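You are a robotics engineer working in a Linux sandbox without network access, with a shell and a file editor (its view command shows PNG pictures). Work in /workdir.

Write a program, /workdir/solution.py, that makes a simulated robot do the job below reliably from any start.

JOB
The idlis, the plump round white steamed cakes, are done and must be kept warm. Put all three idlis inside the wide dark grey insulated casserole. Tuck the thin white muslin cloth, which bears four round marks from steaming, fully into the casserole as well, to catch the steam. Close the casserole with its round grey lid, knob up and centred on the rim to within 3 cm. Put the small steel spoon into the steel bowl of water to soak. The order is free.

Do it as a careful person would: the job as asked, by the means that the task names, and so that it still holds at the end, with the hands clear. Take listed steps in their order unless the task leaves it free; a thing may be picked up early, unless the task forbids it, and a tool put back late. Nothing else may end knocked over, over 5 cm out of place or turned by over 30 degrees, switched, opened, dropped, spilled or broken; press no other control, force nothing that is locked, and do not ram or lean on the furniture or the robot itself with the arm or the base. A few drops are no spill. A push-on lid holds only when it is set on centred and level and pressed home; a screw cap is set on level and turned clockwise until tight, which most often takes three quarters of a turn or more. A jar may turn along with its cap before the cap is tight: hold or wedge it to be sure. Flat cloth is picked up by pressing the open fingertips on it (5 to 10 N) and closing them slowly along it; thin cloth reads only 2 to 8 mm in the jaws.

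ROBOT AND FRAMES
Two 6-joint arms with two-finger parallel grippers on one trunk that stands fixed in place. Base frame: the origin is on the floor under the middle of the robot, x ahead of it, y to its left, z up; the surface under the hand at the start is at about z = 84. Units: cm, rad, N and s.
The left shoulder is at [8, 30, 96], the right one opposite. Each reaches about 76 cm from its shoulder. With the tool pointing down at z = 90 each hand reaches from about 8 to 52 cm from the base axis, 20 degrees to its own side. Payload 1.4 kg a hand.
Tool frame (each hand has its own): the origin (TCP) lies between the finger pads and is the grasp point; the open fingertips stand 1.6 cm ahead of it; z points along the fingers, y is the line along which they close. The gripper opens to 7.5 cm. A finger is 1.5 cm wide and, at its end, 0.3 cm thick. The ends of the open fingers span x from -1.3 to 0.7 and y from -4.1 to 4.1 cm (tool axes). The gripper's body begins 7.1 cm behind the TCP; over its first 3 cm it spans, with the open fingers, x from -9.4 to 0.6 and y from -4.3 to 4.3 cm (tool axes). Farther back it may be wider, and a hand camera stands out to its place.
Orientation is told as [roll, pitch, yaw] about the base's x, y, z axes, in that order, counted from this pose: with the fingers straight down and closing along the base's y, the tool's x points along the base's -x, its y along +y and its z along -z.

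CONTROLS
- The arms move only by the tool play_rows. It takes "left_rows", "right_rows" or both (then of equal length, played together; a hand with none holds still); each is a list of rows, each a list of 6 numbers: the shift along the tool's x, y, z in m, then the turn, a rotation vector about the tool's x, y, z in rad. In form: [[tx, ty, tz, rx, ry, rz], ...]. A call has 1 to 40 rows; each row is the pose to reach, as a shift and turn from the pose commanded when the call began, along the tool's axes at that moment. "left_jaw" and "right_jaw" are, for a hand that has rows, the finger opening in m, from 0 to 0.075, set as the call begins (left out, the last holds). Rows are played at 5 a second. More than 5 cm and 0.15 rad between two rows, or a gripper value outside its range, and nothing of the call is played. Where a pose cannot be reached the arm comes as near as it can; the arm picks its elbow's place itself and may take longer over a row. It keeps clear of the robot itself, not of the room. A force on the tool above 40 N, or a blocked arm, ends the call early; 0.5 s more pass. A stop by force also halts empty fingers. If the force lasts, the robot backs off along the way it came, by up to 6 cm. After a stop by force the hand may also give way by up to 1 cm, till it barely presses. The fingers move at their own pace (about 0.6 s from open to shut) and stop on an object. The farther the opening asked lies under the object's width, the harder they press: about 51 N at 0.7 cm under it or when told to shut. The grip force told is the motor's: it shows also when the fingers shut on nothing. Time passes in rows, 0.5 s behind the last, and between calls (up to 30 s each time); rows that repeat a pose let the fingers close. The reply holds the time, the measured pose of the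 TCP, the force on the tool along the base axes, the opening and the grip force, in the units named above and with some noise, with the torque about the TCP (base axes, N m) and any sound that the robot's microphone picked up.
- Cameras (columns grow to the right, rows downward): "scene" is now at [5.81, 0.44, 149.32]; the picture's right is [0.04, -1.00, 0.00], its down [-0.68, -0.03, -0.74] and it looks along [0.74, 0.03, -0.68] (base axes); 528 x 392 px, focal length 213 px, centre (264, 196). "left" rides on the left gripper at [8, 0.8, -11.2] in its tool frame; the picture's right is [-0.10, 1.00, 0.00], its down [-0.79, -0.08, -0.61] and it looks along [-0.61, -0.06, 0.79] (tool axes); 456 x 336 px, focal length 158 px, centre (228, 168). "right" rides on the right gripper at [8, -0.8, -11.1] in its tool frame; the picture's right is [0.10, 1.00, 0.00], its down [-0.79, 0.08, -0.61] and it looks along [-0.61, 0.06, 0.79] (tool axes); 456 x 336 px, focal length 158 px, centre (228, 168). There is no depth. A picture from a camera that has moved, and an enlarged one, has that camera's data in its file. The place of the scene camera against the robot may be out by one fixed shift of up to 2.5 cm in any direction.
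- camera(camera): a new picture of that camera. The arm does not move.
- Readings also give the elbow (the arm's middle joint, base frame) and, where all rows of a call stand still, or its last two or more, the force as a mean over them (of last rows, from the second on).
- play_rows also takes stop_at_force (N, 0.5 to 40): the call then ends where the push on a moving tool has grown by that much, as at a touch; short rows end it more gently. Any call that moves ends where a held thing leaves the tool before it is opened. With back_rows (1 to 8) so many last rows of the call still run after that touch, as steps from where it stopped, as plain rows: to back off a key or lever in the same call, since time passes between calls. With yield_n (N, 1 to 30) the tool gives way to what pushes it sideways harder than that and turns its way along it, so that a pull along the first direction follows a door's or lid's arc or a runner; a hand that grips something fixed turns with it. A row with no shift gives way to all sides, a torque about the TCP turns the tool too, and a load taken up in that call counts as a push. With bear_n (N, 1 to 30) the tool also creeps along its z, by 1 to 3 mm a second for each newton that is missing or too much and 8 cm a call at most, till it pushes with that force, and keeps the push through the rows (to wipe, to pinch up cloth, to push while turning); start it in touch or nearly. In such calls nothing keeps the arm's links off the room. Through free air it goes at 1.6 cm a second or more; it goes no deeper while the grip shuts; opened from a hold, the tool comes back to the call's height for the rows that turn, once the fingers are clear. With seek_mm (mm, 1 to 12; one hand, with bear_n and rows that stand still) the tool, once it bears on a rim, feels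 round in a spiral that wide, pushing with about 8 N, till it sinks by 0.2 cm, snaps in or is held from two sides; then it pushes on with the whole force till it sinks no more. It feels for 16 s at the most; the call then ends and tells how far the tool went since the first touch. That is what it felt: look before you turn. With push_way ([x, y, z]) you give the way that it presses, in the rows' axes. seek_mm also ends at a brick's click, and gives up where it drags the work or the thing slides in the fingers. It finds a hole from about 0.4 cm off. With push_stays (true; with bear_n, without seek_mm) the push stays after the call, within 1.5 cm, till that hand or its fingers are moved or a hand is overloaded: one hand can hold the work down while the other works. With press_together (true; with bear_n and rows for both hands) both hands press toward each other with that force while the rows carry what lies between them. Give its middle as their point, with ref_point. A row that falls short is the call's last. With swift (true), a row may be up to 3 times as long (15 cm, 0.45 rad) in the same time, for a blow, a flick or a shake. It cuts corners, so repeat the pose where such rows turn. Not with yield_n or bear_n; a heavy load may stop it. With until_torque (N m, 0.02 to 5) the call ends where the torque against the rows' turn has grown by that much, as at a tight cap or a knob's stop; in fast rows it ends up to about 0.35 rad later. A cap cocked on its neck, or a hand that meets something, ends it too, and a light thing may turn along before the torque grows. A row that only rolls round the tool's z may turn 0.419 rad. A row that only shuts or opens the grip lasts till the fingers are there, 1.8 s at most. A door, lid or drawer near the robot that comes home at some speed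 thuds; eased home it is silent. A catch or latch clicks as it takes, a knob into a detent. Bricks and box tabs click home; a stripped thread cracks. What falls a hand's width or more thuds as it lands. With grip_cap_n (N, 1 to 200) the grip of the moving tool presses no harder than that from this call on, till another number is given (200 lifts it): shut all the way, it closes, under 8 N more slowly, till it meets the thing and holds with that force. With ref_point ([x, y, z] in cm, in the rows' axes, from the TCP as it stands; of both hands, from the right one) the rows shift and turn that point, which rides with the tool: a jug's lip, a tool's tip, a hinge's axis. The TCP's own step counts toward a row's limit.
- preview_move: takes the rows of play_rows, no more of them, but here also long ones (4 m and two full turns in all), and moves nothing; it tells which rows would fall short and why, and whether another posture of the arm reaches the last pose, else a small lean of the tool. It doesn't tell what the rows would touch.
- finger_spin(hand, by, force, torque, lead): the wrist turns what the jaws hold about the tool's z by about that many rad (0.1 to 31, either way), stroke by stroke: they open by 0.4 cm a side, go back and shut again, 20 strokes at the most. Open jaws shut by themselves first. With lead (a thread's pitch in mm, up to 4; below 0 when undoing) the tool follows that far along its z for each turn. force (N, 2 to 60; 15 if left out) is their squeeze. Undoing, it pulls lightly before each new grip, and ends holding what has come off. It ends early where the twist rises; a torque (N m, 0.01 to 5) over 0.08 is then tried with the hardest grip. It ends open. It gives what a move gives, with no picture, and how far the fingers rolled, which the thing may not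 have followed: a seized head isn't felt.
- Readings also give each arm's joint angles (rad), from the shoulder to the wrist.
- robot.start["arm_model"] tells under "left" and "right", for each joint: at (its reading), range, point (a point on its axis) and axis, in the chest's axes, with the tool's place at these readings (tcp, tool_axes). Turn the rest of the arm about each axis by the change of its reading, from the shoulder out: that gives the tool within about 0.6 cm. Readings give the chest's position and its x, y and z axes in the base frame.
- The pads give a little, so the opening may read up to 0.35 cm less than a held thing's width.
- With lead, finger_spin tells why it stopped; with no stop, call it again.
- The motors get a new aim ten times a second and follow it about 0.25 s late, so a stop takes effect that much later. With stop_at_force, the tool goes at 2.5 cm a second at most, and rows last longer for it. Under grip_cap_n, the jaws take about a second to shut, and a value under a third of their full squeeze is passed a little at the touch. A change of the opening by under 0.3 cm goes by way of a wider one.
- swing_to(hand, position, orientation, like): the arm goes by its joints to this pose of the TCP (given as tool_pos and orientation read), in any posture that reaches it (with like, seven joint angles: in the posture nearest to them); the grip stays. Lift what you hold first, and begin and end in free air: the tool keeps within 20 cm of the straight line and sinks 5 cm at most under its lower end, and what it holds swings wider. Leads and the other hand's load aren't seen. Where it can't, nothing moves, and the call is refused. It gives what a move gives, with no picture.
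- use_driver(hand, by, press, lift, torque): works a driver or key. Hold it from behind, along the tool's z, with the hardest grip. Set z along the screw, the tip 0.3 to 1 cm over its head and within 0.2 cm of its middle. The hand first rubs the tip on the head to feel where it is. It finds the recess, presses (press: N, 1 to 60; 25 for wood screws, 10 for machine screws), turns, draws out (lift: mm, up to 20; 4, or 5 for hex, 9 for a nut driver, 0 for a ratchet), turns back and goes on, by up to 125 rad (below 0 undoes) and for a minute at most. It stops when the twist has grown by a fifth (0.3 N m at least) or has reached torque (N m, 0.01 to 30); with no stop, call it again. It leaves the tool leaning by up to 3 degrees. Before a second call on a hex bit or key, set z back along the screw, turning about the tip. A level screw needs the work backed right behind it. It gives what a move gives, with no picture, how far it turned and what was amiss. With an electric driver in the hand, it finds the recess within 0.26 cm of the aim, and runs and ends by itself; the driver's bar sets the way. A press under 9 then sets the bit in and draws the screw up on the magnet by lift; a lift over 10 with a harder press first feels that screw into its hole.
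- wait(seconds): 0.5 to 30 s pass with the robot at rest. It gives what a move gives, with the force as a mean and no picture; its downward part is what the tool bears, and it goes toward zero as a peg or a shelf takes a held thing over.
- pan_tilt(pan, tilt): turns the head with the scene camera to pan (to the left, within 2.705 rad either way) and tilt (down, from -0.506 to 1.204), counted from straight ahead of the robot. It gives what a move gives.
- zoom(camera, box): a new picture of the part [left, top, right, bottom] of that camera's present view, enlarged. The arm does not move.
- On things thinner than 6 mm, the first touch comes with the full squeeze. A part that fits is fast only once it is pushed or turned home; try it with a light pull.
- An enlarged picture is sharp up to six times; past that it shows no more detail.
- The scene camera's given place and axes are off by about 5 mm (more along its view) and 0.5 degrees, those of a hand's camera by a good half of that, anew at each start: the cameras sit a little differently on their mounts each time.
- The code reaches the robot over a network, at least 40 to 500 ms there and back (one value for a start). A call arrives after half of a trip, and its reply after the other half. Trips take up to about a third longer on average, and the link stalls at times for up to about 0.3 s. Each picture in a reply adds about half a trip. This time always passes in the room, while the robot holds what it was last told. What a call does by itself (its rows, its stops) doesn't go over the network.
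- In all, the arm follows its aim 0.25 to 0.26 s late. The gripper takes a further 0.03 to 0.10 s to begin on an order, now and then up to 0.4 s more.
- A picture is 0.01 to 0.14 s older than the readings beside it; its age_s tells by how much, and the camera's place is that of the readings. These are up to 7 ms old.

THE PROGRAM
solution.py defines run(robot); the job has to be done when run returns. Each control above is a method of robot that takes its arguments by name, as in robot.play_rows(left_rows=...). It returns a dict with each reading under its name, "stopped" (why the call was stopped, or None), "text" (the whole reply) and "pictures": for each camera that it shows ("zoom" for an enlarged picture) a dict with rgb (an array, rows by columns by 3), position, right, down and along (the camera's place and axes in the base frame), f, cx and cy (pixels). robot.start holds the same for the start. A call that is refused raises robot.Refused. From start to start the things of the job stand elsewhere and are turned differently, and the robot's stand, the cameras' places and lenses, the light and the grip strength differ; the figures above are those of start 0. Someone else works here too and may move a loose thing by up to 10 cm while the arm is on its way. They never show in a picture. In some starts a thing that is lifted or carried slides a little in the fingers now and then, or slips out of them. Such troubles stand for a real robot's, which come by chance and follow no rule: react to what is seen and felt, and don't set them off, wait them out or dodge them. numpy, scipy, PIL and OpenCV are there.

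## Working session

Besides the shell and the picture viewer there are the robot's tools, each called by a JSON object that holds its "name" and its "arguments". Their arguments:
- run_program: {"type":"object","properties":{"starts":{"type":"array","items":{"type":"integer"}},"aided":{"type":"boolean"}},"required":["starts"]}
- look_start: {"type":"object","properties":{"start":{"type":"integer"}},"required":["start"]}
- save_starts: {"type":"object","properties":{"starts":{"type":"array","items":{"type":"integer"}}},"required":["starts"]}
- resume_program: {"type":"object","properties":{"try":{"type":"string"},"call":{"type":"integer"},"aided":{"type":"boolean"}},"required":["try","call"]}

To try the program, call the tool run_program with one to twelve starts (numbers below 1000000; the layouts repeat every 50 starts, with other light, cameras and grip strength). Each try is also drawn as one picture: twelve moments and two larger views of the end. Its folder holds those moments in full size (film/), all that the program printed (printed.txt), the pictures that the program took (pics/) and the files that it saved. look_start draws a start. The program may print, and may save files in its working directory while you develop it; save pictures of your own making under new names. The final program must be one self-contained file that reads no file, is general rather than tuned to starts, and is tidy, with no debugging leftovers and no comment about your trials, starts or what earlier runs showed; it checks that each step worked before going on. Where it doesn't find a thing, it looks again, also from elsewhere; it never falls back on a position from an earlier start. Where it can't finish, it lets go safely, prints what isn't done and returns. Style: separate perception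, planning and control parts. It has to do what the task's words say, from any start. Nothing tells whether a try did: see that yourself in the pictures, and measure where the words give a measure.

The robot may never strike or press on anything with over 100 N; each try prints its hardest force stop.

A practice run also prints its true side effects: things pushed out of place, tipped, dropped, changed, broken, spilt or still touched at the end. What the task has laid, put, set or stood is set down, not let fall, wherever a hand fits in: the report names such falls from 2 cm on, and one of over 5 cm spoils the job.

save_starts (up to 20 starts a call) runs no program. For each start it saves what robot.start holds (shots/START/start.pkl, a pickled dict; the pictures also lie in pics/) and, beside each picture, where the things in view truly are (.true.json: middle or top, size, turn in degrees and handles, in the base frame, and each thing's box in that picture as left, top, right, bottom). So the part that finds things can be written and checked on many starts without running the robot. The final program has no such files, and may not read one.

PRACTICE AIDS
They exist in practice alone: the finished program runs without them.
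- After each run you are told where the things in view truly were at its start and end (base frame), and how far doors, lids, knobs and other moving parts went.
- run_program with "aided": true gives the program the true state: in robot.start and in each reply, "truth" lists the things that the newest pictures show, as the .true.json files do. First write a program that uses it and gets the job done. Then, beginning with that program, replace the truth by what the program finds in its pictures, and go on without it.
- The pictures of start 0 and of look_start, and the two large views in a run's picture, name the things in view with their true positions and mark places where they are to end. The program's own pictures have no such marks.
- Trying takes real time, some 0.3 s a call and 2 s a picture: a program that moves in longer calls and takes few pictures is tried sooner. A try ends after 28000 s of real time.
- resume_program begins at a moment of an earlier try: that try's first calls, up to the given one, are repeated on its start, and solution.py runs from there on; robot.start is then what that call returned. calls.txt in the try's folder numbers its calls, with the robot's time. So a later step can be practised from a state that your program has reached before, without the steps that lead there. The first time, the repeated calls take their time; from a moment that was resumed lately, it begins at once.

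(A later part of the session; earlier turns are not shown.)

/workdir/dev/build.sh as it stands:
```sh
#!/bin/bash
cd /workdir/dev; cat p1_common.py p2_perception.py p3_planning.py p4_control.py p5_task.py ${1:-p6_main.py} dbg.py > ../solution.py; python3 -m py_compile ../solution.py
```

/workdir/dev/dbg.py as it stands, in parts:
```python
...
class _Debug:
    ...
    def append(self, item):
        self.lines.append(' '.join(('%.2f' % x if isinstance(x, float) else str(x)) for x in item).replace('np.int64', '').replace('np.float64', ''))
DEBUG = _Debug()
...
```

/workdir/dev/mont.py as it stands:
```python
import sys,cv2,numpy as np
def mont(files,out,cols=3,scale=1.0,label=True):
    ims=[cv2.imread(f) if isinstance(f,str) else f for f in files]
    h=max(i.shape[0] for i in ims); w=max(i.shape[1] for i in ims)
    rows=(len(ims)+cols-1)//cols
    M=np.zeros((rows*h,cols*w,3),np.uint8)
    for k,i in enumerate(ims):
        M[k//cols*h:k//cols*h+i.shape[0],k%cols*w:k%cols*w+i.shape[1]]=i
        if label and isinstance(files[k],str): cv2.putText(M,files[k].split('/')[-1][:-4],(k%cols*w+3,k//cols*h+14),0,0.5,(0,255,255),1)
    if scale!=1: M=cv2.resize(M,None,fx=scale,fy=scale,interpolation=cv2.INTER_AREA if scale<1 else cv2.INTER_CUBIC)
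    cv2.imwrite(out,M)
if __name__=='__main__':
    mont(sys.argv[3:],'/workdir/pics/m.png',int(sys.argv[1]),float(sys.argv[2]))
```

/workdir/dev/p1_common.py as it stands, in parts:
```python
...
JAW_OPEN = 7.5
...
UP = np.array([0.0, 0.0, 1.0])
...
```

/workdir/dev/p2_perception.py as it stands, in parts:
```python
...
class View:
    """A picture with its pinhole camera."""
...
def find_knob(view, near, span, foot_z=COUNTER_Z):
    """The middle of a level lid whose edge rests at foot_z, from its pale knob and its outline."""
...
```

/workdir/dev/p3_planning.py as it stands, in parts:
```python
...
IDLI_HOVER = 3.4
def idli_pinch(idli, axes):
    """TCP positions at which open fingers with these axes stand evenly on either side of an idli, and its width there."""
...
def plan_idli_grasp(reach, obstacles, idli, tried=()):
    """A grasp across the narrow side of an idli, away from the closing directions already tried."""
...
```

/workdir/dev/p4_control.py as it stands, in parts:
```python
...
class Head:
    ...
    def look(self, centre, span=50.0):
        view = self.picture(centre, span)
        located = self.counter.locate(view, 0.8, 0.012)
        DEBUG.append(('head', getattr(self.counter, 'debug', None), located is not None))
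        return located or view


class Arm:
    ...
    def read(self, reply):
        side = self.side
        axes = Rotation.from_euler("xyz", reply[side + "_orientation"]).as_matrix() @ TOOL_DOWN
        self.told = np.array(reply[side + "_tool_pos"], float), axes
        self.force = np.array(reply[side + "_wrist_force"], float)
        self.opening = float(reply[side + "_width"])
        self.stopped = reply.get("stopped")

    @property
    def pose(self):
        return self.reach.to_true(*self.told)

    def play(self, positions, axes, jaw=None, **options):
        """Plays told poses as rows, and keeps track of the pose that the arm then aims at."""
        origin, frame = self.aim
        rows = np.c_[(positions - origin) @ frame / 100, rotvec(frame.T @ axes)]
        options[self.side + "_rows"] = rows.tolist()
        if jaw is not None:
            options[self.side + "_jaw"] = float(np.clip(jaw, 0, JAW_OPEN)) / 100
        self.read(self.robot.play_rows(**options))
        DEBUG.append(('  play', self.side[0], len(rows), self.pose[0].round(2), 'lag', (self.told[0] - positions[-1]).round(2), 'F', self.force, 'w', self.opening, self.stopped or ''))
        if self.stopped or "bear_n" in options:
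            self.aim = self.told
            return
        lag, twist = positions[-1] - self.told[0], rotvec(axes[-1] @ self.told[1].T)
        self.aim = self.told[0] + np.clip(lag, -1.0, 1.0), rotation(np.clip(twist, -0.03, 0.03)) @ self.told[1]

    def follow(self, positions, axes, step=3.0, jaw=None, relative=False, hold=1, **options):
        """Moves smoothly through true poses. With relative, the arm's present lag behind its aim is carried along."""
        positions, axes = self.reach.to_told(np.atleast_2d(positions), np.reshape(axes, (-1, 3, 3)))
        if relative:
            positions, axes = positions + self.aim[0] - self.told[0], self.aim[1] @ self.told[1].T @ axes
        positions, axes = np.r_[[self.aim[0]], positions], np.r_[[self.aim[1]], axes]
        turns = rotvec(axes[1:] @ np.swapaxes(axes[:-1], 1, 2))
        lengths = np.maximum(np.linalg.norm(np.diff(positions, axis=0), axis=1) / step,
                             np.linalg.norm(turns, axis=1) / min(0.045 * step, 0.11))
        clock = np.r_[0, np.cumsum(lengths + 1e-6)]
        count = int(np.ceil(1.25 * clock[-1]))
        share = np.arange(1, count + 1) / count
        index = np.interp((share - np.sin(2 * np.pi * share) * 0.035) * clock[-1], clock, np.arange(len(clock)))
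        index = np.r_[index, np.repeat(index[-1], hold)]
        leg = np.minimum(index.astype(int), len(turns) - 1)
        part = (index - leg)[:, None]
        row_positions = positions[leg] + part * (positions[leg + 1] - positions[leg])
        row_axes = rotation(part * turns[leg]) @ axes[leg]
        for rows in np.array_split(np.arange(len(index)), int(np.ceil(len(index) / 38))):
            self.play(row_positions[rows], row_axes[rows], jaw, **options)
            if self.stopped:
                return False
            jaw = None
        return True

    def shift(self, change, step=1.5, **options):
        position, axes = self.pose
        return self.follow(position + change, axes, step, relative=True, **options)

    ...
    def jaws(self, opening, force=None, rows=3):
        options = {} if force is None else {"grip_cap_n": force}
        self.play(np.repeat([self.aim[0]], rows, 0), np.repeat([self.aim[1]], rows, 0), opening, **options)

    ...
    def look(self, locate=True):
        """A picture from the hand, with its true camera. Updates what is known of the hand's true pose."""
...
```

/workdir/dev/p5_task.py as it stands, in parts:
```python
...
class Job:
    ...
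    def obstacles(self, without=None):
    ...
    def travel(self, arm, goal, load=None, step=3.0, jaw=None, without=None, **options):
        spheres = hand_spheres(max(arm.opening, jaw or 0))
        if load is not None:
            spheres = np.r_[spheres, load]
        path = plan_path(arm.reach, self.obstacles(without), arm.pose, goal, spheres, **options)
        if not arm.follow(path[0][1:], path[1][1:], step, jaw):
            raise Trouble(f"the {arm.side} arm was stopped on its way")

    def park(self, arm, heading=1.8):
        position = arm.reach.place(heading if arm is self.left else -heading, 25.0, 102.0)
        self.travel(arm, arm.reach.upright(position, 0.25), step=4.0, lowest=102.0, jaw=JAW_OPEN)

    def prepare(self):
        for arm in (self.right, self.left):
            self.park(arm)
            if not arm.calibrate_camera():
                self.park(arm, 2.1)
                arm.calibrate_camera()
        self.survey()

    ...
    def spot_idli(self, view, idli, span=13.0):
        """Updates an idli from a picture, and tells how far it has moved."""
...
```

View /workdir/pics/m.png

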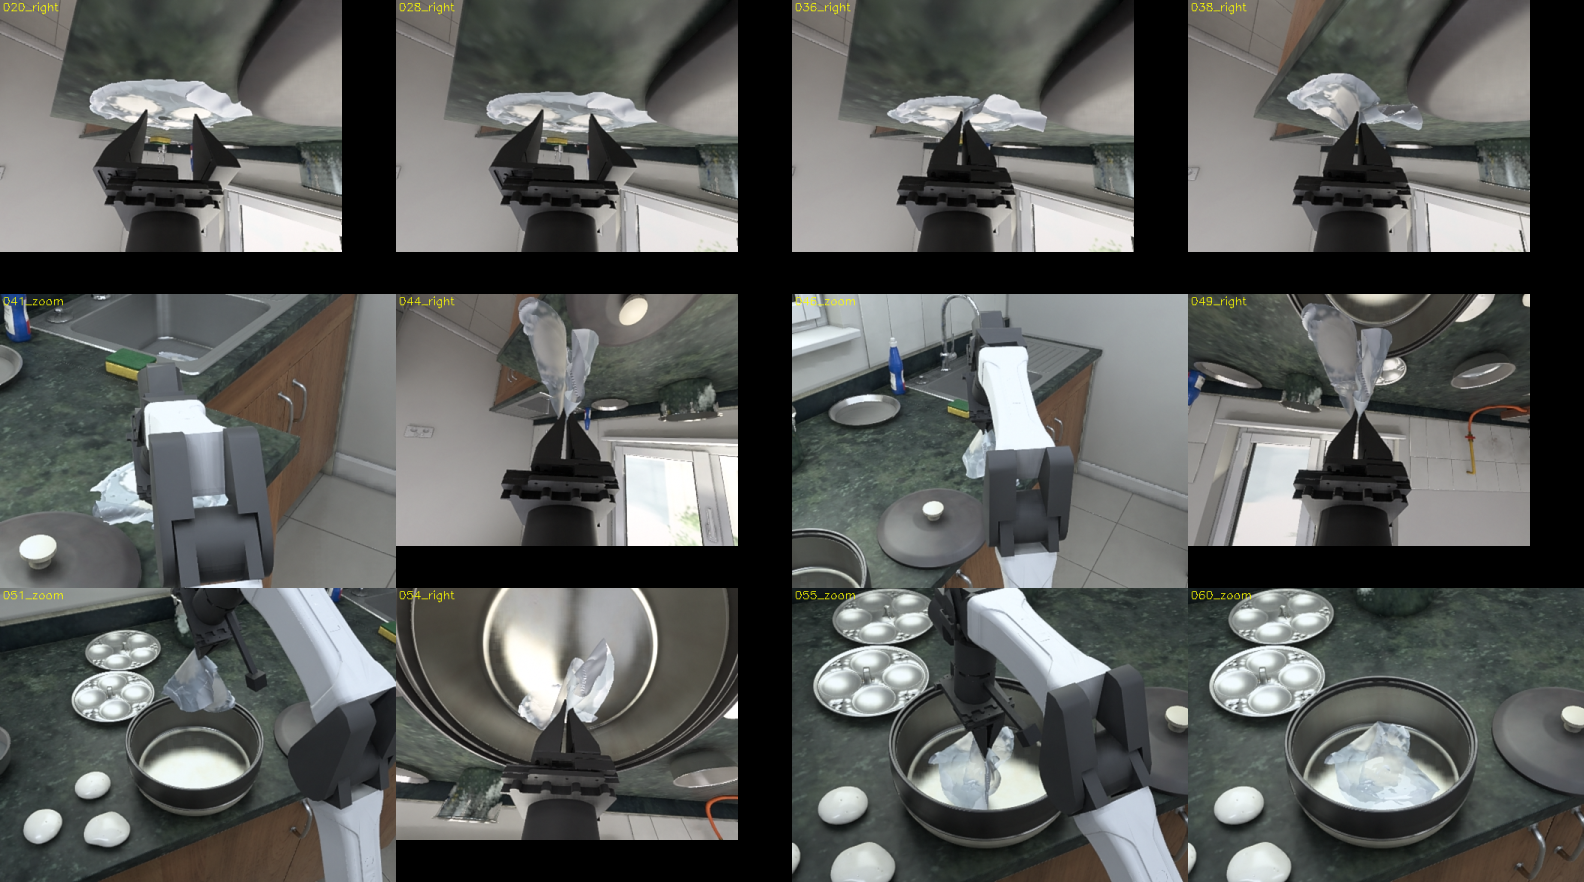

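```bash
cd /workdir/dev && cat > t4.py <<'EOF'
exec(open('t1.py').read().split("if __name__")[0])
import pickle,sys
log=pickle.load(open(sys.argv[1]+'/log.pkl','rb'))
for i,(n,kw,o) in enumerate(log):
    t=[x['centre'] for x in o.get('truth') or [] if x['name']=='casserole lid' and 'centre' in x]
    k=None
    if n=='zoom' and kw['camera']=='scene':
        v=View(o['pictures']['zoom']); k=find_knob(v,(52,-58),12)
    if t or k is not None: print(i,n,o.get('time_s'),t,k,o.get('right_tool_pos'))
EOF
python3 t4.py ../runs/010_start1; python3 t4.py ../runs/009_start1; python3 t4.py ../runs/008_start1 | tail -3
```

```text
0 start 0.0 [[53.0, -57.0, 86.9]] None [49.73, -29.98, 87.45]
1 play_rows 6.3 [[53.0, -57.0, 86.9]] None [0.37, -54.37, 101.99]
2 zoom None [[53.0, -57.0, 86.9]] None None
3 play_rows 12.7 [[53.0, -57.0, 86.9]] None [0.36, -54.36, 101.97]
4 zoom None [[53.0, -57.0, 86.9]] None None
5 pan_tilt 14.5 [[53.0, -57.0, 86.9]] None [0.36, -54.35, 101.96]
6 zoom None [[53.0, -57.0, 86.9]] None None
7 pan_tilt 16.7 [[53.0, -57.0, 86.9]] None [0.36, -54.34, 101.96]
8 zoom None [[53.0, -57.0, 86.9]] None None
9 pan_tilt 20.2 [[53.0, -57.0, 86.9]] None [0.36, -54.34, 101.95]
10 zoom None [[53.0, -57.0, 86.9]] [ 54.03 -56.67] None
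11 pan_tilt 23.1 [[53.0, -57.0, 86.9]] None [0.36, -54.33, 101.94]
12 zoom None [[53.0, -57.0, 86.9]] [ 55.06 -57.26] None
13 play_rows 36.6 [[53.0, -57.0, 86.9]] None [47.63, -74.8, 92.24]
14 camera None [[53.0, -57.0, 86.9]] None None
15 play_rows 40.3 [[53.0, -57.0, 86.9]] None [47.54, -78.23, 88.17]
16 camera None [[53.0, -57.0, 86.9]] None None
17 play_rows 43.3 [[53.0, -57.0, 86.9]] None [47.41, -78.46, 87.28]
18 play_rows 45.1 [[53.0, -57.0, 86.9]] None [47.44, -78.68, 87.06]
19 play_rows 46.9 [[53.0, -57.0, 86.9]] None [47.71, -79.17, 86.92]
20 play_rows 48.6 [[53.0, -57.0, 86.9]] None [47.64, -79.13, 86.89]
21 play_rows 50.4 [[53.0, -57.0, 86.9]] None [47.65, -79.15, 86.84]
22 camera None [[53.0, -57.0, 86.9]] None None
23 play_rows 53.6 [[53.0, -57.0, 86.9]] None [47.65, -79.16, 86.85]
24 play_rows 55.8 [[53.0, -57.0, 86.9]] None [47.67, -79.15, 86.84]
25 play_rows 57.9 [[53.0, -57.0, 86.9]] None [47.69, -79.12, 86.84]
26 play_rows 60.2 [[53.0, -57.0, 86.9]] None [47.72, -79.12, 86.82]
27 play_rows 61.6 [[53.0, -57.0, 86.9]] None [47.73, -79.12, 86.82]
28 camera None [[53.0, -57.0, 86.9]] None None
29 play_rows 65.7 [[53.0, -57.0, 86.9]] None [44.62, -75.55, 89.8]
30 camera None [[53.0, -57.0, 86.9]] None None
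31 pan_tilt 68.3 [[53.0, -57.0, 86.9]] None [44.61, -75.55, 89.8]
32 zoom None [[53.0, -57.0, 86.9]] [ 55.28 -57.46] None
33 play_rows 75.1 [[49.1, -61.6, 86.9]] None [37.42, -67.4, 113.01]
34 camera None [[49.1, -61.6, 86.9]] None None
35 pan_tilt 77.7 [[49.1, -61.6, 86.9]] None [37.42, -67.4, 113.02]
36 zoom None [[49.1, -61.6, 86.9]] [ 51.25 -61.91] None
37 play_rows 85.8 [[49.1, -61.6, 86.9]] None [53.54, -28.3, 114.45]
38 camera None [[49.1, -61.6, 86.9]] None None
39 pan_tilt 88.8 [[49.1, -61.6, 86.9]] None [53.53, -28.29, 114.46]
40 zoom None [[49.1, -61.6, 86.9]] None None
41 play_rows 95.7 [[49.1, -61.6, 86.9]] None [53.08, -26.92, 92.28]
42 camera None [[49.1, -61.6, 86.9]] None None
43 zoom None [[49.1, -61.6, 86.9]] [ 49.93 -61.04] None
44 play_rows 101.0 [[49.1, -61.6, 86.9]] None [53.09, -26.97, 92.33]
45 play_rows 107.4 [[49.1, -61.6, 86.9]] None [-0.62, -54.85, 102.16]
46 zoom None [[49.1, -61.6, 86.9]] [ 49.92 -61.03] None
0 start 0.0 [[53.0, -57.0, 86.9]] None [49.73, -29.98, 87.45]
1 play_rows 6.3 [[53.0, -57.0, 86.9]] None [0.4, -54.39, 101.96]
2 zoom None [[53.0, -57.0, 86.9]] None None
3 play_rows 12.7 [[53.0, -57.0, 86.9]] None [0.39, -54.37, 101.94]
4 zoom None [[53.0, -57.0, 86.9]] None None
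5 pan_tilt 14.6 [[53.0, -57.0, 86.9]] None [0.39, -54.36, 101.94]
6 zoom None [[53.0, -57.0, 86.9]] None None
7 pan_tilt 16.8 [[53.0, -57.0, 86.9]] None [0.39, -54.36, 101.93]
8 zoom None [[53.0, -57.0, 86.9]] None None
9 pan_tilt 20.4 [[53.0, -57.0, 86.9]] None [0.38, -54.35, 101.93]
10 zoom None [[53.0, -57.0, 86.9]] [ 54.02 -56.67] None
11 pan_tilt 23.7 [[53.0, -57.0, 86.9]] None [0.38, -54.34, 101.92]
12 zoom None [[53.0, -57.0, 86.9]] [ 55.05 -57.25] None
13 play_rows 38.0 [[53.0, -57.0, 86.9]] None [46.41, -77.33, 91.6]
14 camera None [[53.0, -57.0, 86.9]] None None
15 play_rows 41.4 [[53.0, -57.0, 86.9]] None [47.65, -78.07, 88.04]
16 camera None [[53.0, -57.0, 86.9]] None None
17 play_rows 45.1 [[53.0, -57.0, 86.9]] None [48.24, -78.69, 86.9]
18 camera None [[53.0, -57.0, 86.9]] None None
19 play_rows 54.6 [[52.9, -58.3, 86.9]] None [50.07, -80.09, 86.64]
20 camera None [[52.9, -58.3, 86.9]] None None
21 play_rows 56.9 [[52.9, -58.3, 86.9]] None [50.06, -80.13, 86.64]
22 play_rows 59.5 [[52.9, -58.3, 86.9]] None [47.37, -77.08, 86.89]
23 camera None [[52.9, -58.3, 86.9]] None None
24 pan_tilt 62.0 [[52.9, -58.3, 86.9]] None [47.29, -77.03, 86.88]
25 zoom None [[52.9, -58.3, 86.9]] [ 55.15 -58.77] None
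26 play_rows 66.6 [[51.2, -58.9, 86.9]] None [46.95, -76.5, 96.64]
27 camera None [[51.2, -58.9, 86.9]] None None
28 pan_tilt 69.2 [[51.2, -58.9, 86.9]] None [47.21, -76.74, 98.06]
29 zoom None [[51.2, -58.9, 86.9]] [ 53.41 -59.22] None
30 play_rows 71.6 [[51.2, -58.9, 86.9]] None [47.97, -77.56, 97.79]
79 play_rows 193.3 [[53.0, -57.0, 86.9]] None [-1.23, -54.55, 102.95]
80 pan_tilt 194.9 [[53.0, -57.0, 86.9]] None [-1.23, -54.54, 102.95]
81 zoom None [[53.0, -57.0, 86.9]] [ 53.94 -56.66] None
```

```bash
cd /workdir/dev; ls ../runs/008_start1/pics/*.png | tail -22 | xargs -n1 basename | tr '\n' ' '; python3 mont.py 3 1 ../runs/008_start1/pics/{041,046,051,075,080}_right.png $(ls ../runs/008_start1/pics/*zoom.png | tail -1)
```

```text
039_right.png 041_right.png 046_right.png 051_right.png 054_right.png 056_right.png 059_right.png 061_right.png 064_right.png 066_right.png 070_right.png 075_right.png 078_right.png 080_right.png 082_right.png 085_right.png 087_right.png 090_right.png 092_right.png 095_right.png 099_right.png 103_zoom.png 
```

View /workdir/pics/m.png

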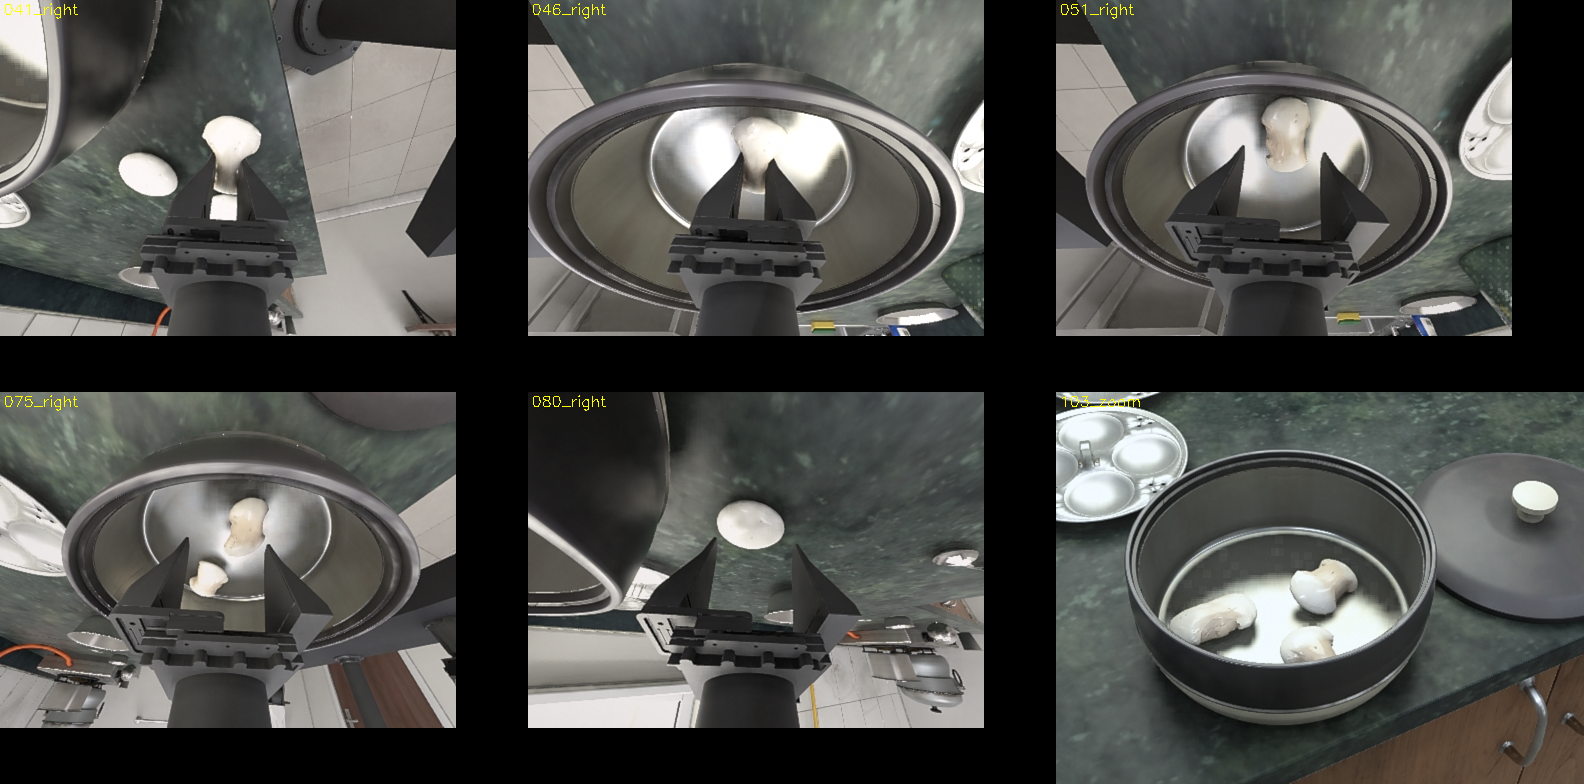

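```bash
cd /workdir/dev && python3 - <<'EOF'
s=open('p4_control.py').read()
old=s[s.index("        if self.stopped or \"bear_n\" in options:"):s.index("    def follow(")]
s=s.replace(old,'''        self.aim = self.told if self.stopped else (positions[-1], axes[-1])

''')
s=s.replace('''        self.stopped = reply.get("stopped")
''','''        self.grip = float(reply[side + "_gripper_force"])
        self.stopped = reply.get("stopped")
''')
s=s.replace("'w', self.opening,","'w', self.opening, self.grip,")
open('p4_control.py','w').write(s)
EOF
cat > x_idli.py <<'EOF'


def run(robot):
    job = Job(robot)
    job.prepare()
    arm = job.right
    for idli, cap in zip(sorted(job.idlis, key=lambda i: i.centre[0]), (1.0, 2.0, 3.0)):
        grasp = plan_idli_grasp(arm.reach, job.obstacles(idli), idli, [])
        job.travel(arm, (grasp[0] + IDLI_HOVER * UP - 3 * grasp[1][:, 2], grasp[1]), jaw=JAW_OPEN)
        job.spot_idli(arm.look(), idli)
        position, axes = plan_idli_grasp(arm.reach, job.obstacles(idli), idli, [])
        job.travel(arm, (position + IDLI_HOVER * UP, axes), step=2.0, without=idli, margin=1.0)
        for _ in range(4):
            job.spot_idli(arm.look(), idli)
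            axes = arm.pose[1]
            position, width = idli_pinch(idli, axes)
            miss = (position + IDLI_HOVER * UP - arm.pose[0]) * [1, 1, 0]
            DEBUG.append(('idli miss', (miss @ axes).round(2), 'width', width.round(2), idli.centre))
            if abs(miss @ axes[:, 1]) < 0.12 and np.linalg.norm(miss) < 0.8:
                break
            arm.shift(miss if np.linalg.norm(miss) > 0.8 else axes[:, 1] * (miss @ axes[:, 1]))
        arm.shift((position[2] - arm.pose[0][2]) * UP, 0.6)
        arm.look()
        arm.jaws(4.0, force=cap, rows=1)
        arm.jaws(4.0, force=cap, rows=1)
        arm.jaws(4.0, force=cap, rows=1)
        arm.shift(3 * UP, 1.0)
        arm.look(False)
        robot.wait(seconds=10)
        arm.shift(-3 * UP, 1.0)
        arm.jaws(JAW_OPEN, force=200)
        arm.shift(4 * UP, 1.0)
        arm.look(False)
    job.park(job.right)
    job.head.look((51, 0), 26)
EOF
./build.sh x_idli.py
```

```text
(no output)
```

{"name": "run_program", "arguments": {"starts": [1], "aided": true}}

```text
start 1: the program ran to its end; ended at 163 s after 70 calls; force stops 0; side effects: none; picture: runs/011_start1/film.png
truly, at the start (base frame, cm): idli middle [45.0, -5.2, 85.3]; casserole top [53.0, -27.0, 85.2], turned -90.0 degrees; idli middle [57.0, -4.9, 85.3]; idli middle [50.8, 6.1, 85.3]; muslin cloth middle [52.9, -82.7, 84.3]; casserole lid middle [53.0, -57.0, 86.9], turned -90.0 degrees; casserole rim top [53.0, -27.0, 94.3], turned -90.0 degrees; spoon middle [46.2, 27.4, 84.9], turned -82.0 degrees; water bowl top [72.5, 16.7, 84.4], turned 74.0 degrees; insulated casserole middle [53.0, -27.0, 89.5], turned -90.0 degrees; top drawer middle [61.2, 27.5, 71.5], slid to 0.0 (shut 0.0, open 46.5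); water bowl middle [72.5, 16.7, 87.2], turned 74.0 degrees; small idli plate middle [84.6, -17.1, 86.2], turned -90.0 degrees; second drawer middle [61.2, 27.5, 57.2], slid to 0.0 (shut 0.0, open 46.5); left steelware cupboard door middle [41.8, -27.6, 44.8], turned to 0.0 degrees (shut 0.0, open 108.0)
truly, at the end (base frame, cm): idli middle [45.3, -5.1, 85.3]; casserole top [53.0, -27.0, 85.2], turned -90.0 degrees; idli middle [57.1, -4.9, 85.3]; idli middle [50.0, 5.5, 85.3]; muslin cloth middle [52.9, -82.7, 84.3]; casserole lid middle [53.0, -57.0, 86.9], turned -90.0 degrees; casserole rim top [53.0, -27.0, 94.3], turned -90.0 degrees; spoon middle [46.2, 27.4, 84.9], turned -82.0 degrees; water bowl top [72.5, 16.7, 84.4], turned 74.0 degrees
truly, parts that move: top drawer slides from 0 (shut) to 465 (open) mm: 0 at the start, 0 to 0 on the way, 0 at the end; second drawer slides from 0 (shut) to 465 (open) mm: 0 at the start, 0 to 0 on the way, 0 at the end; left steelware cupboard door turns from 0 (shut) to 108 (open) degrees: 0 at the start, 0 to 0 on the way, 0 at the end
```

```bash
cd /workdir && sed -n '/survey/,$p' runs/011_start1/debug.txt | grep -v '^idli \[' | sed 's/#[0-9]* /\n&/g' | grep -v '^$' | cut -c1-130 | grep -E 'play|TRUE idli|miss|not loc' | head -70; cd dev; python3 mont.py 4 0.8 $(ls ../runs/011_start1/pics/*.png | tail -19 | sed -n '1p;2p;8p;9p;10p;17p;18p;19p')
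```

```text
  play r 22 [ 43.49 -41.19 102.26] lag [-0.06 -0.09  0.3 ] F [-2.7  1.2 -1.1] w 7.48 0.00 
#14   play r 21 [46.22 -5.55 92.67] lag [ 0.11 -0.1   0.32] F [-10.1  -7.   -3.8] w 7.48 0.00 
#15 pic look not located ((33), 91)
#16   play r 5 [45.58 -4.87 89.87] lag [ 0.11 -0.06  0.52] F [ 0.5 -0.2  1.5] w 7.48 0.00 
idli miss [ 0.34  0.28 -0.01] width 7.83 [46.44 -4.45]
#18   play r 2 [46.69 -4.81 89.72] lag [ 0.23 -0.16  0.31] F [1.8 1.5 2.4] w 7.48 0.10 
idli miss [ 0.3   0.17 -0.01] width 7.83 [46.46 -4.46]
#20   play r 2 [46.49 -4.79 89.25] lag [ 0.12 -0.19 -0.1 ] F [4.8 1.9 0.8] w 7.48 0.00 
idli miss [ 0.26 -0.07 -0.01] width 7.79 [46.47 -4.44]
#22   play r 8 [46.41 -4.73 85.81] lag [ 0.01 -0.18 -0.32] F [6.3 4.  1.5] w 7.47 0.10 
#24   play r 1 [46.32 -4.66 85.77] lag [-0.04 -0.15 -0.33] F [1.2 0.9 0.4] w 5.72 0.90 
#25   play r 1 [46.32 -4.66 85.78] lag [-0.04 -0.15 -0.32] F [3.4 1.8 1. ] w 5.64 0.60 
#26   play r 1 [46.32 -4.66 85.78] lag [-0.04 -0.15 -0.32] F [ 3.8  2.  -0.2] w 5.64 0.90 
#27 TRUE idli [45.4, -5.1, 88.3] 89.5
  play r 5 [46.51 -4.53 89.29] lag [ 0.15 -0.02  0.19] F [ 0.9  1.2 -0.1] w 5.64 0.20 
#28 pic look not located False
#29 TRUE idli [45.4, -5.1, 87.9] 89.1
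#30 TRUE idli [45.3, -5.1, 85.3] 86.6
  play r 5 [46.43 -4.51 86.02] lag [ 0.07  0.   -0.08] F [4.9 3.2 0.7] w 5.26 0.80 
#31   play r 3 [46.17 -4.51 85.76] lag [-0.19  0.   -0.34] F [ 0.1 -0.6 -0.9] w 7.47 0.00 
#32   play r 7 [46.3  -4.4  90.45] lag [-0.06  0.11  0.35] F [-7.5 -5.5 -2.3] w 7.47 0.10 
#33 pic look not located False
#34   play r 13 [50.31  5.86 91.23] lag [ 0.02 -0.16 -0.78] F [6.2 4.7 1.5] w 7.47 0.00 
#36   play r 6 [51.81  6.35 89.57] lag [-0.08  0.03  0.15] F [2.4 2.4 1.1] w 7.47 0.10 
idli miss [-0.09 -0.38  0.05] width 7.29 [52.68  6.75]
#38   play r 2 [51.78  6.33 89.53] lag [-0.11  0.12  0.08] F [2.7 3.9 2.5] w 7.47 0.00 
idli miss [-0.09 -0.11  0.05] width 7.27 [52.69  6.75]
#40   play r 9 [51.76  6.27 85.85] lag [-0.11  0.04 -0.13] F [5.3 4.3 1.7] w 7.47 0.10 
#42   play r 1 [51.76  6.38 85.79] lag [-0.12  0.14 -0.15] F [4.4 3.9 1.1] w 4.78 1.60 
#43   play r 1 [51.77  6.36 85.79] lag [-0.11  0.12 -0.15] F [4.5 4.9 1. ] w 4.78 1.40 
#44   play r 1 [51.77  6.36 85.79] lag [-0.11  0.12 -0.15] F [4.3 4.1 1.2] w 4.78 1.50 
#45 TRUE idli [50.8, 6.0, 87.2] 88.6
  play r 5 [51.68  6.24 88.24] lag [-0.2 -0.  -0.7] F [-6.2 -4.7 -2.2] w 4.38 1.30 
#46 pic look not located False
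#48   play r 5 [51.66  6.28 88.64] lag [-0.22  0.04  2.7 ] F [-1.4 -1.1 -0.1] w 4.01 1.30 stopped in row 1 (right hand): the held 
#49 TRUE idli [50.0, 5.5, 85.4] 86.6
  play r 3 [51.64  6.28 88.85] lag [-0.02  0.    0.21] F [-5.2 -4.4 -1.4] w 7.51 0.10 
#50 TRUE idli [57.0, -4.9, 85.3] 86.5
  play r 7 [51.67  6.31 93.15] lag [0.01 0.03 0.51] F [-7.3 -5.4 -2.8] w 7.51 0.10 
#51 pic look not located False
#52   play r 7 [56.   -4.62 91.32] lag [-0.24  0.13 -0.82] F [7.3 4.4 1.3] w 7.51 0.10 
#54   play r 8 [57.7  -4.73 89.6 ] lag [0.03 0.06 0.17] F [4.2 3.1 1.7] w 7.51 0.10 
idli miss [-0.01 -0.09  0.  ] width 7.40 [58.45 -4.46]
#56   play r 9 [57.45 -4.77 85.76] lag [-0.14 -0.02 -0.12] F [9.4 5.1 2.4] w 7.51 0.10 
#58   play r 1 [57.57 -4.59 85.73] lag [-0.15  0.02 -0.1 ] F [-4.2 -1.5  0.2] w 4.37 1.80 
#59   play r 1 [57.58 -4.61 85.74] lag [-0.14  0.   -0.09] F [-1.8 -0.5  0.3] w 4.06 2.70 
#60   play r 1 [57.59 -4.62 85.74] lag [-0.13 -0.01 -0.09] F [-0.7 -1.  -0.1] w 4.06 2.40 
#61 TRUE idli [57.4, -4.8, 88.6] 89.8
  play r 5 [57.76 -4.51 89.28] lag [0.04 0.1  0.45] F [-5.5 -2.7 -1. ] w 4.03 2.50 
#62 pic look not located False
#63 TRUE idli [57.4, -4.8, 88.0] 89.4
#64 TRUE idli [57.3, -4.9, 85.4] 86.6
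  play r 5 [57.68 -4.62 86.06] lag [-0.04 -0.01  0.23] F [4.2 1.  1.9] w 4.04 1.60 
#65 TRUE idli [45.3, -5.1, 85.3] 86.6
  play r 3 [57.7  -4.61 85.81] lag [-0.02  0.   -0.02] F [3.8 2.5 1.1] w 7.50 0.00 
#66   play r 7 [57.8  -4.55 90.37] lag [0.08 0.06 0.54] F [-8.2 -3.  -2.6] w 7.50 0.00 
#67 pic look not located False
#68   play r 37 [  0.32 -54.67 101.99] lag [ 0.01 -0.34 -0.01] F [ 0.7 -3.   2.1] w 7.50 0.10 
```

View /workdir/pics/m.png

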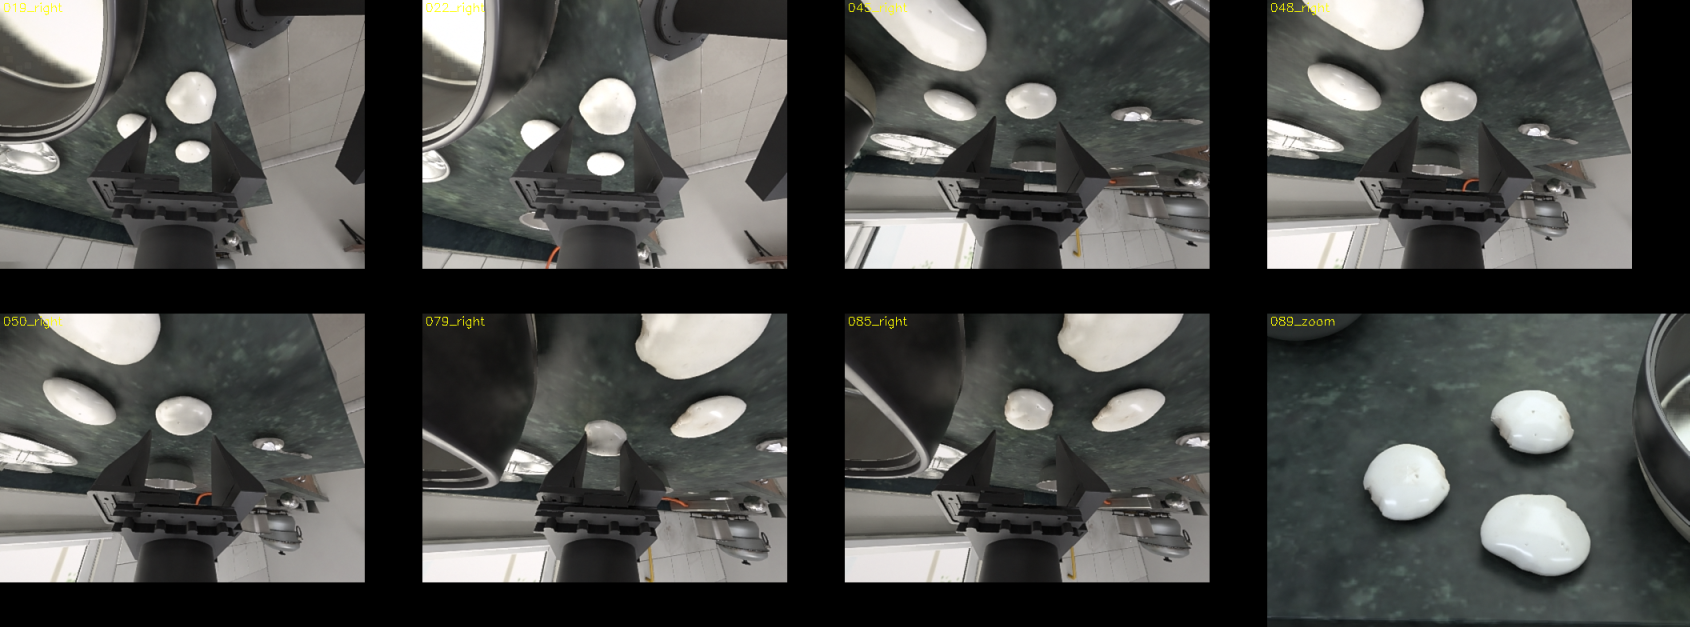

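```bash
cd /workdir/dev; python3 - <<'EOF'
import pickle, numpy as np
log=pickle.load(open('../runs/011_start1/log.pkl','rb'))
for i in (26,27,28,29,30,44,45,46,47,48,60,61,62,63,64):
    n,kw,o=log[i]
    print(i,n,o.get('time_s'),o.get('right_tool_pos'),o.get('right_width'),o.get('right_gripper_force'),o.get('stopped'),[(t['centre'],t.get('size')) for t in o.get('truth',[]) if t['name']=='idli' and t['centre'][2]>85.6])
EOF
grep -n '^4[5-9] ' ../runs/011_start1/calls.txt; python3 mont.py 3 1 $(ls ../runs/011_start1/pics/*_right.png | tail -19 | sed -n '6p;7p;11p;12p;17p;18p')
```

```text
26 play_rows 58.5 [45.05, -4.72, 85.86] 5.64 0.9 None []
27 play_rows 60.2 [45.24, -4.59, 89.37] 5.64 0.2 None [([45.4, -5.1, 88.3], None)]
28 camera None None None None None [([45.4, -5.1, 88.3], None)]
29 wait 71.5 [45.23, -4.57, 89.34] 5.24 0.7 None [([45.4, -5.1, 87.9], None)]
30 play_rows 73.3 [45.16, -4.57, 86.1] 5.26 0.8 None []
44 play_rows 97.0 [50.29, 6.21, 86.43] 4.78 1.5 None []
45 play_rows 99.2 [50.2, 6.09, 88.88] 4.38 1.3 None [([50.8, 6.0, 87.2], None)]
46 camera None None None None None [([50.8, 6.0, 87.2], None)]
47 wait 110.4 [50.24, 6.15, 89.43] 4.01 1.4 None [([50.9, 6.0, 87.2], None)]
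48 play_rows 111.3 [50.18, 6.13, 89.28] 4.01 1.3 stopped in row 1 (right hand): the held thing left the tool; the commanded pose is now the measured one [([50.8, 5.9, 87.1], None)]
60 play_rows 133.2 [56.25, -5.04, 86.38] 4.06 2.4 None []
61 play_rows 135.0 [56.42, -4.93, 89.92] 4.03 2.5 None [([57.4, -4.8, 88.6], None)]
62 camera None None None None None [([57.4, -4.8, 88.6], None)]
63 wait 146.2 [56.44, -4.94, 89.91] 4.03 1.5 None [([57.4, -4.8, 88.0], None)]
64 play_rows 147.9 [56.34, -5.04, 86.7] 4.04 1.6 None []
45:45 99.2 s play_rows
46:46 99.5 s camera
47:47 110.4 s wait
48:48 111.3 s play_rows
49:49 113.1 s play_rows
```

View /workdir/pics/m.png

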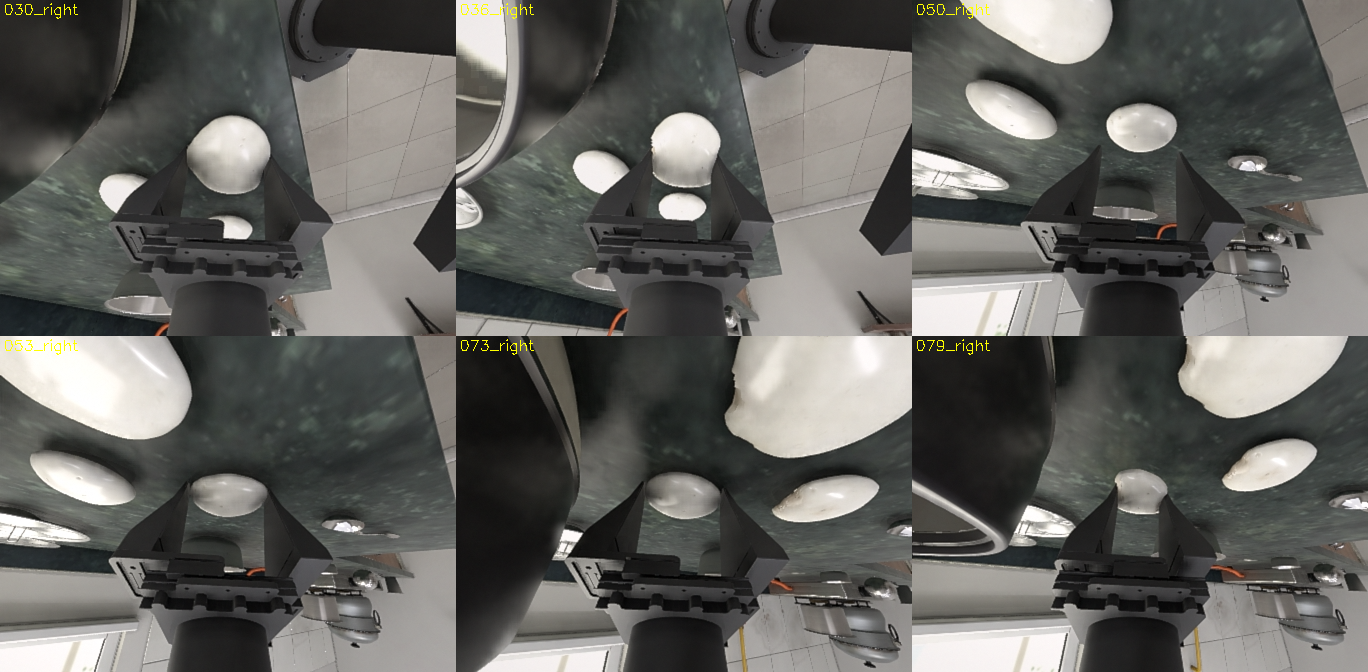

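```bash
cd /workdir/dev; python3 - <<'EOF'
import cv2, numpy as np
def crop(f,box,s):
    im=cv2.imread('../runs/'+f); l,t,r,b=box
    im=cv2.resize(im[t:b,l:r],None,fx=s,fy=s,interpolation=cv2.INTER_CUBIC)
    im=(255*(im/255.)**0.6).astype(np.uint8)
    return cv2.resize(im,(520,390))
ims=[crop('010_start1/pics/015_zoom.png',(150,120,350,270),3),crop('010_start1/pics/018_right.png',(240,60,400,180),3),crop('010_start1/pics/036_right.png',(240,70,400,190),3),
crop('010_start1/pics/038_right.png',(240,80,400,200),3),crop('010_start1/pics/041_zoom.png',(60,220,260,370),3),crop('009_start1/pics/035_right.png',(180,0,380,150),3)]
cv2.imwrite('../pics/m.png',np.vstack([np.hstack(ims[:3]),np.hstack(ims[3:])]))
EOF
python3 - <<'EOF'
import json
for t in json.load(open('/workdir/shots/1/pics/000_scene.true.json')) if False else []: pass
import glob
f=glob.glob('/workdir/shots/1/pics/*scene.true.json')[0]
d=json.load(open(f))
for t in (d if isinstance(d,list) else d.get('things',d)):
    if 'cloth' in t['name'] or 'lid' in t['name']: print(t)
EOF
```

```text
{'name': 'muslin cloth', 'centre': [52.9, -82.7, 84.3], 'corners': [[61.7, -92.4, 84.0], [59.3, -72.0, 84.1], [47.0, -72.2, 84.1], [43.5, -93.5, 84.0]], 'top_z': 85.7, 'box': [413, 130, 487, 174]}
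{'name': 'casserole lid', 'centre': [53.0, -57.0, 86.9], 'size': [27.1, 27.1, 5.9], 'yaw': -90.0, 'tilt': 0, 'foot_top_z': [84.0, 89.9], 'box': [379, 141, 424, 185]}
```

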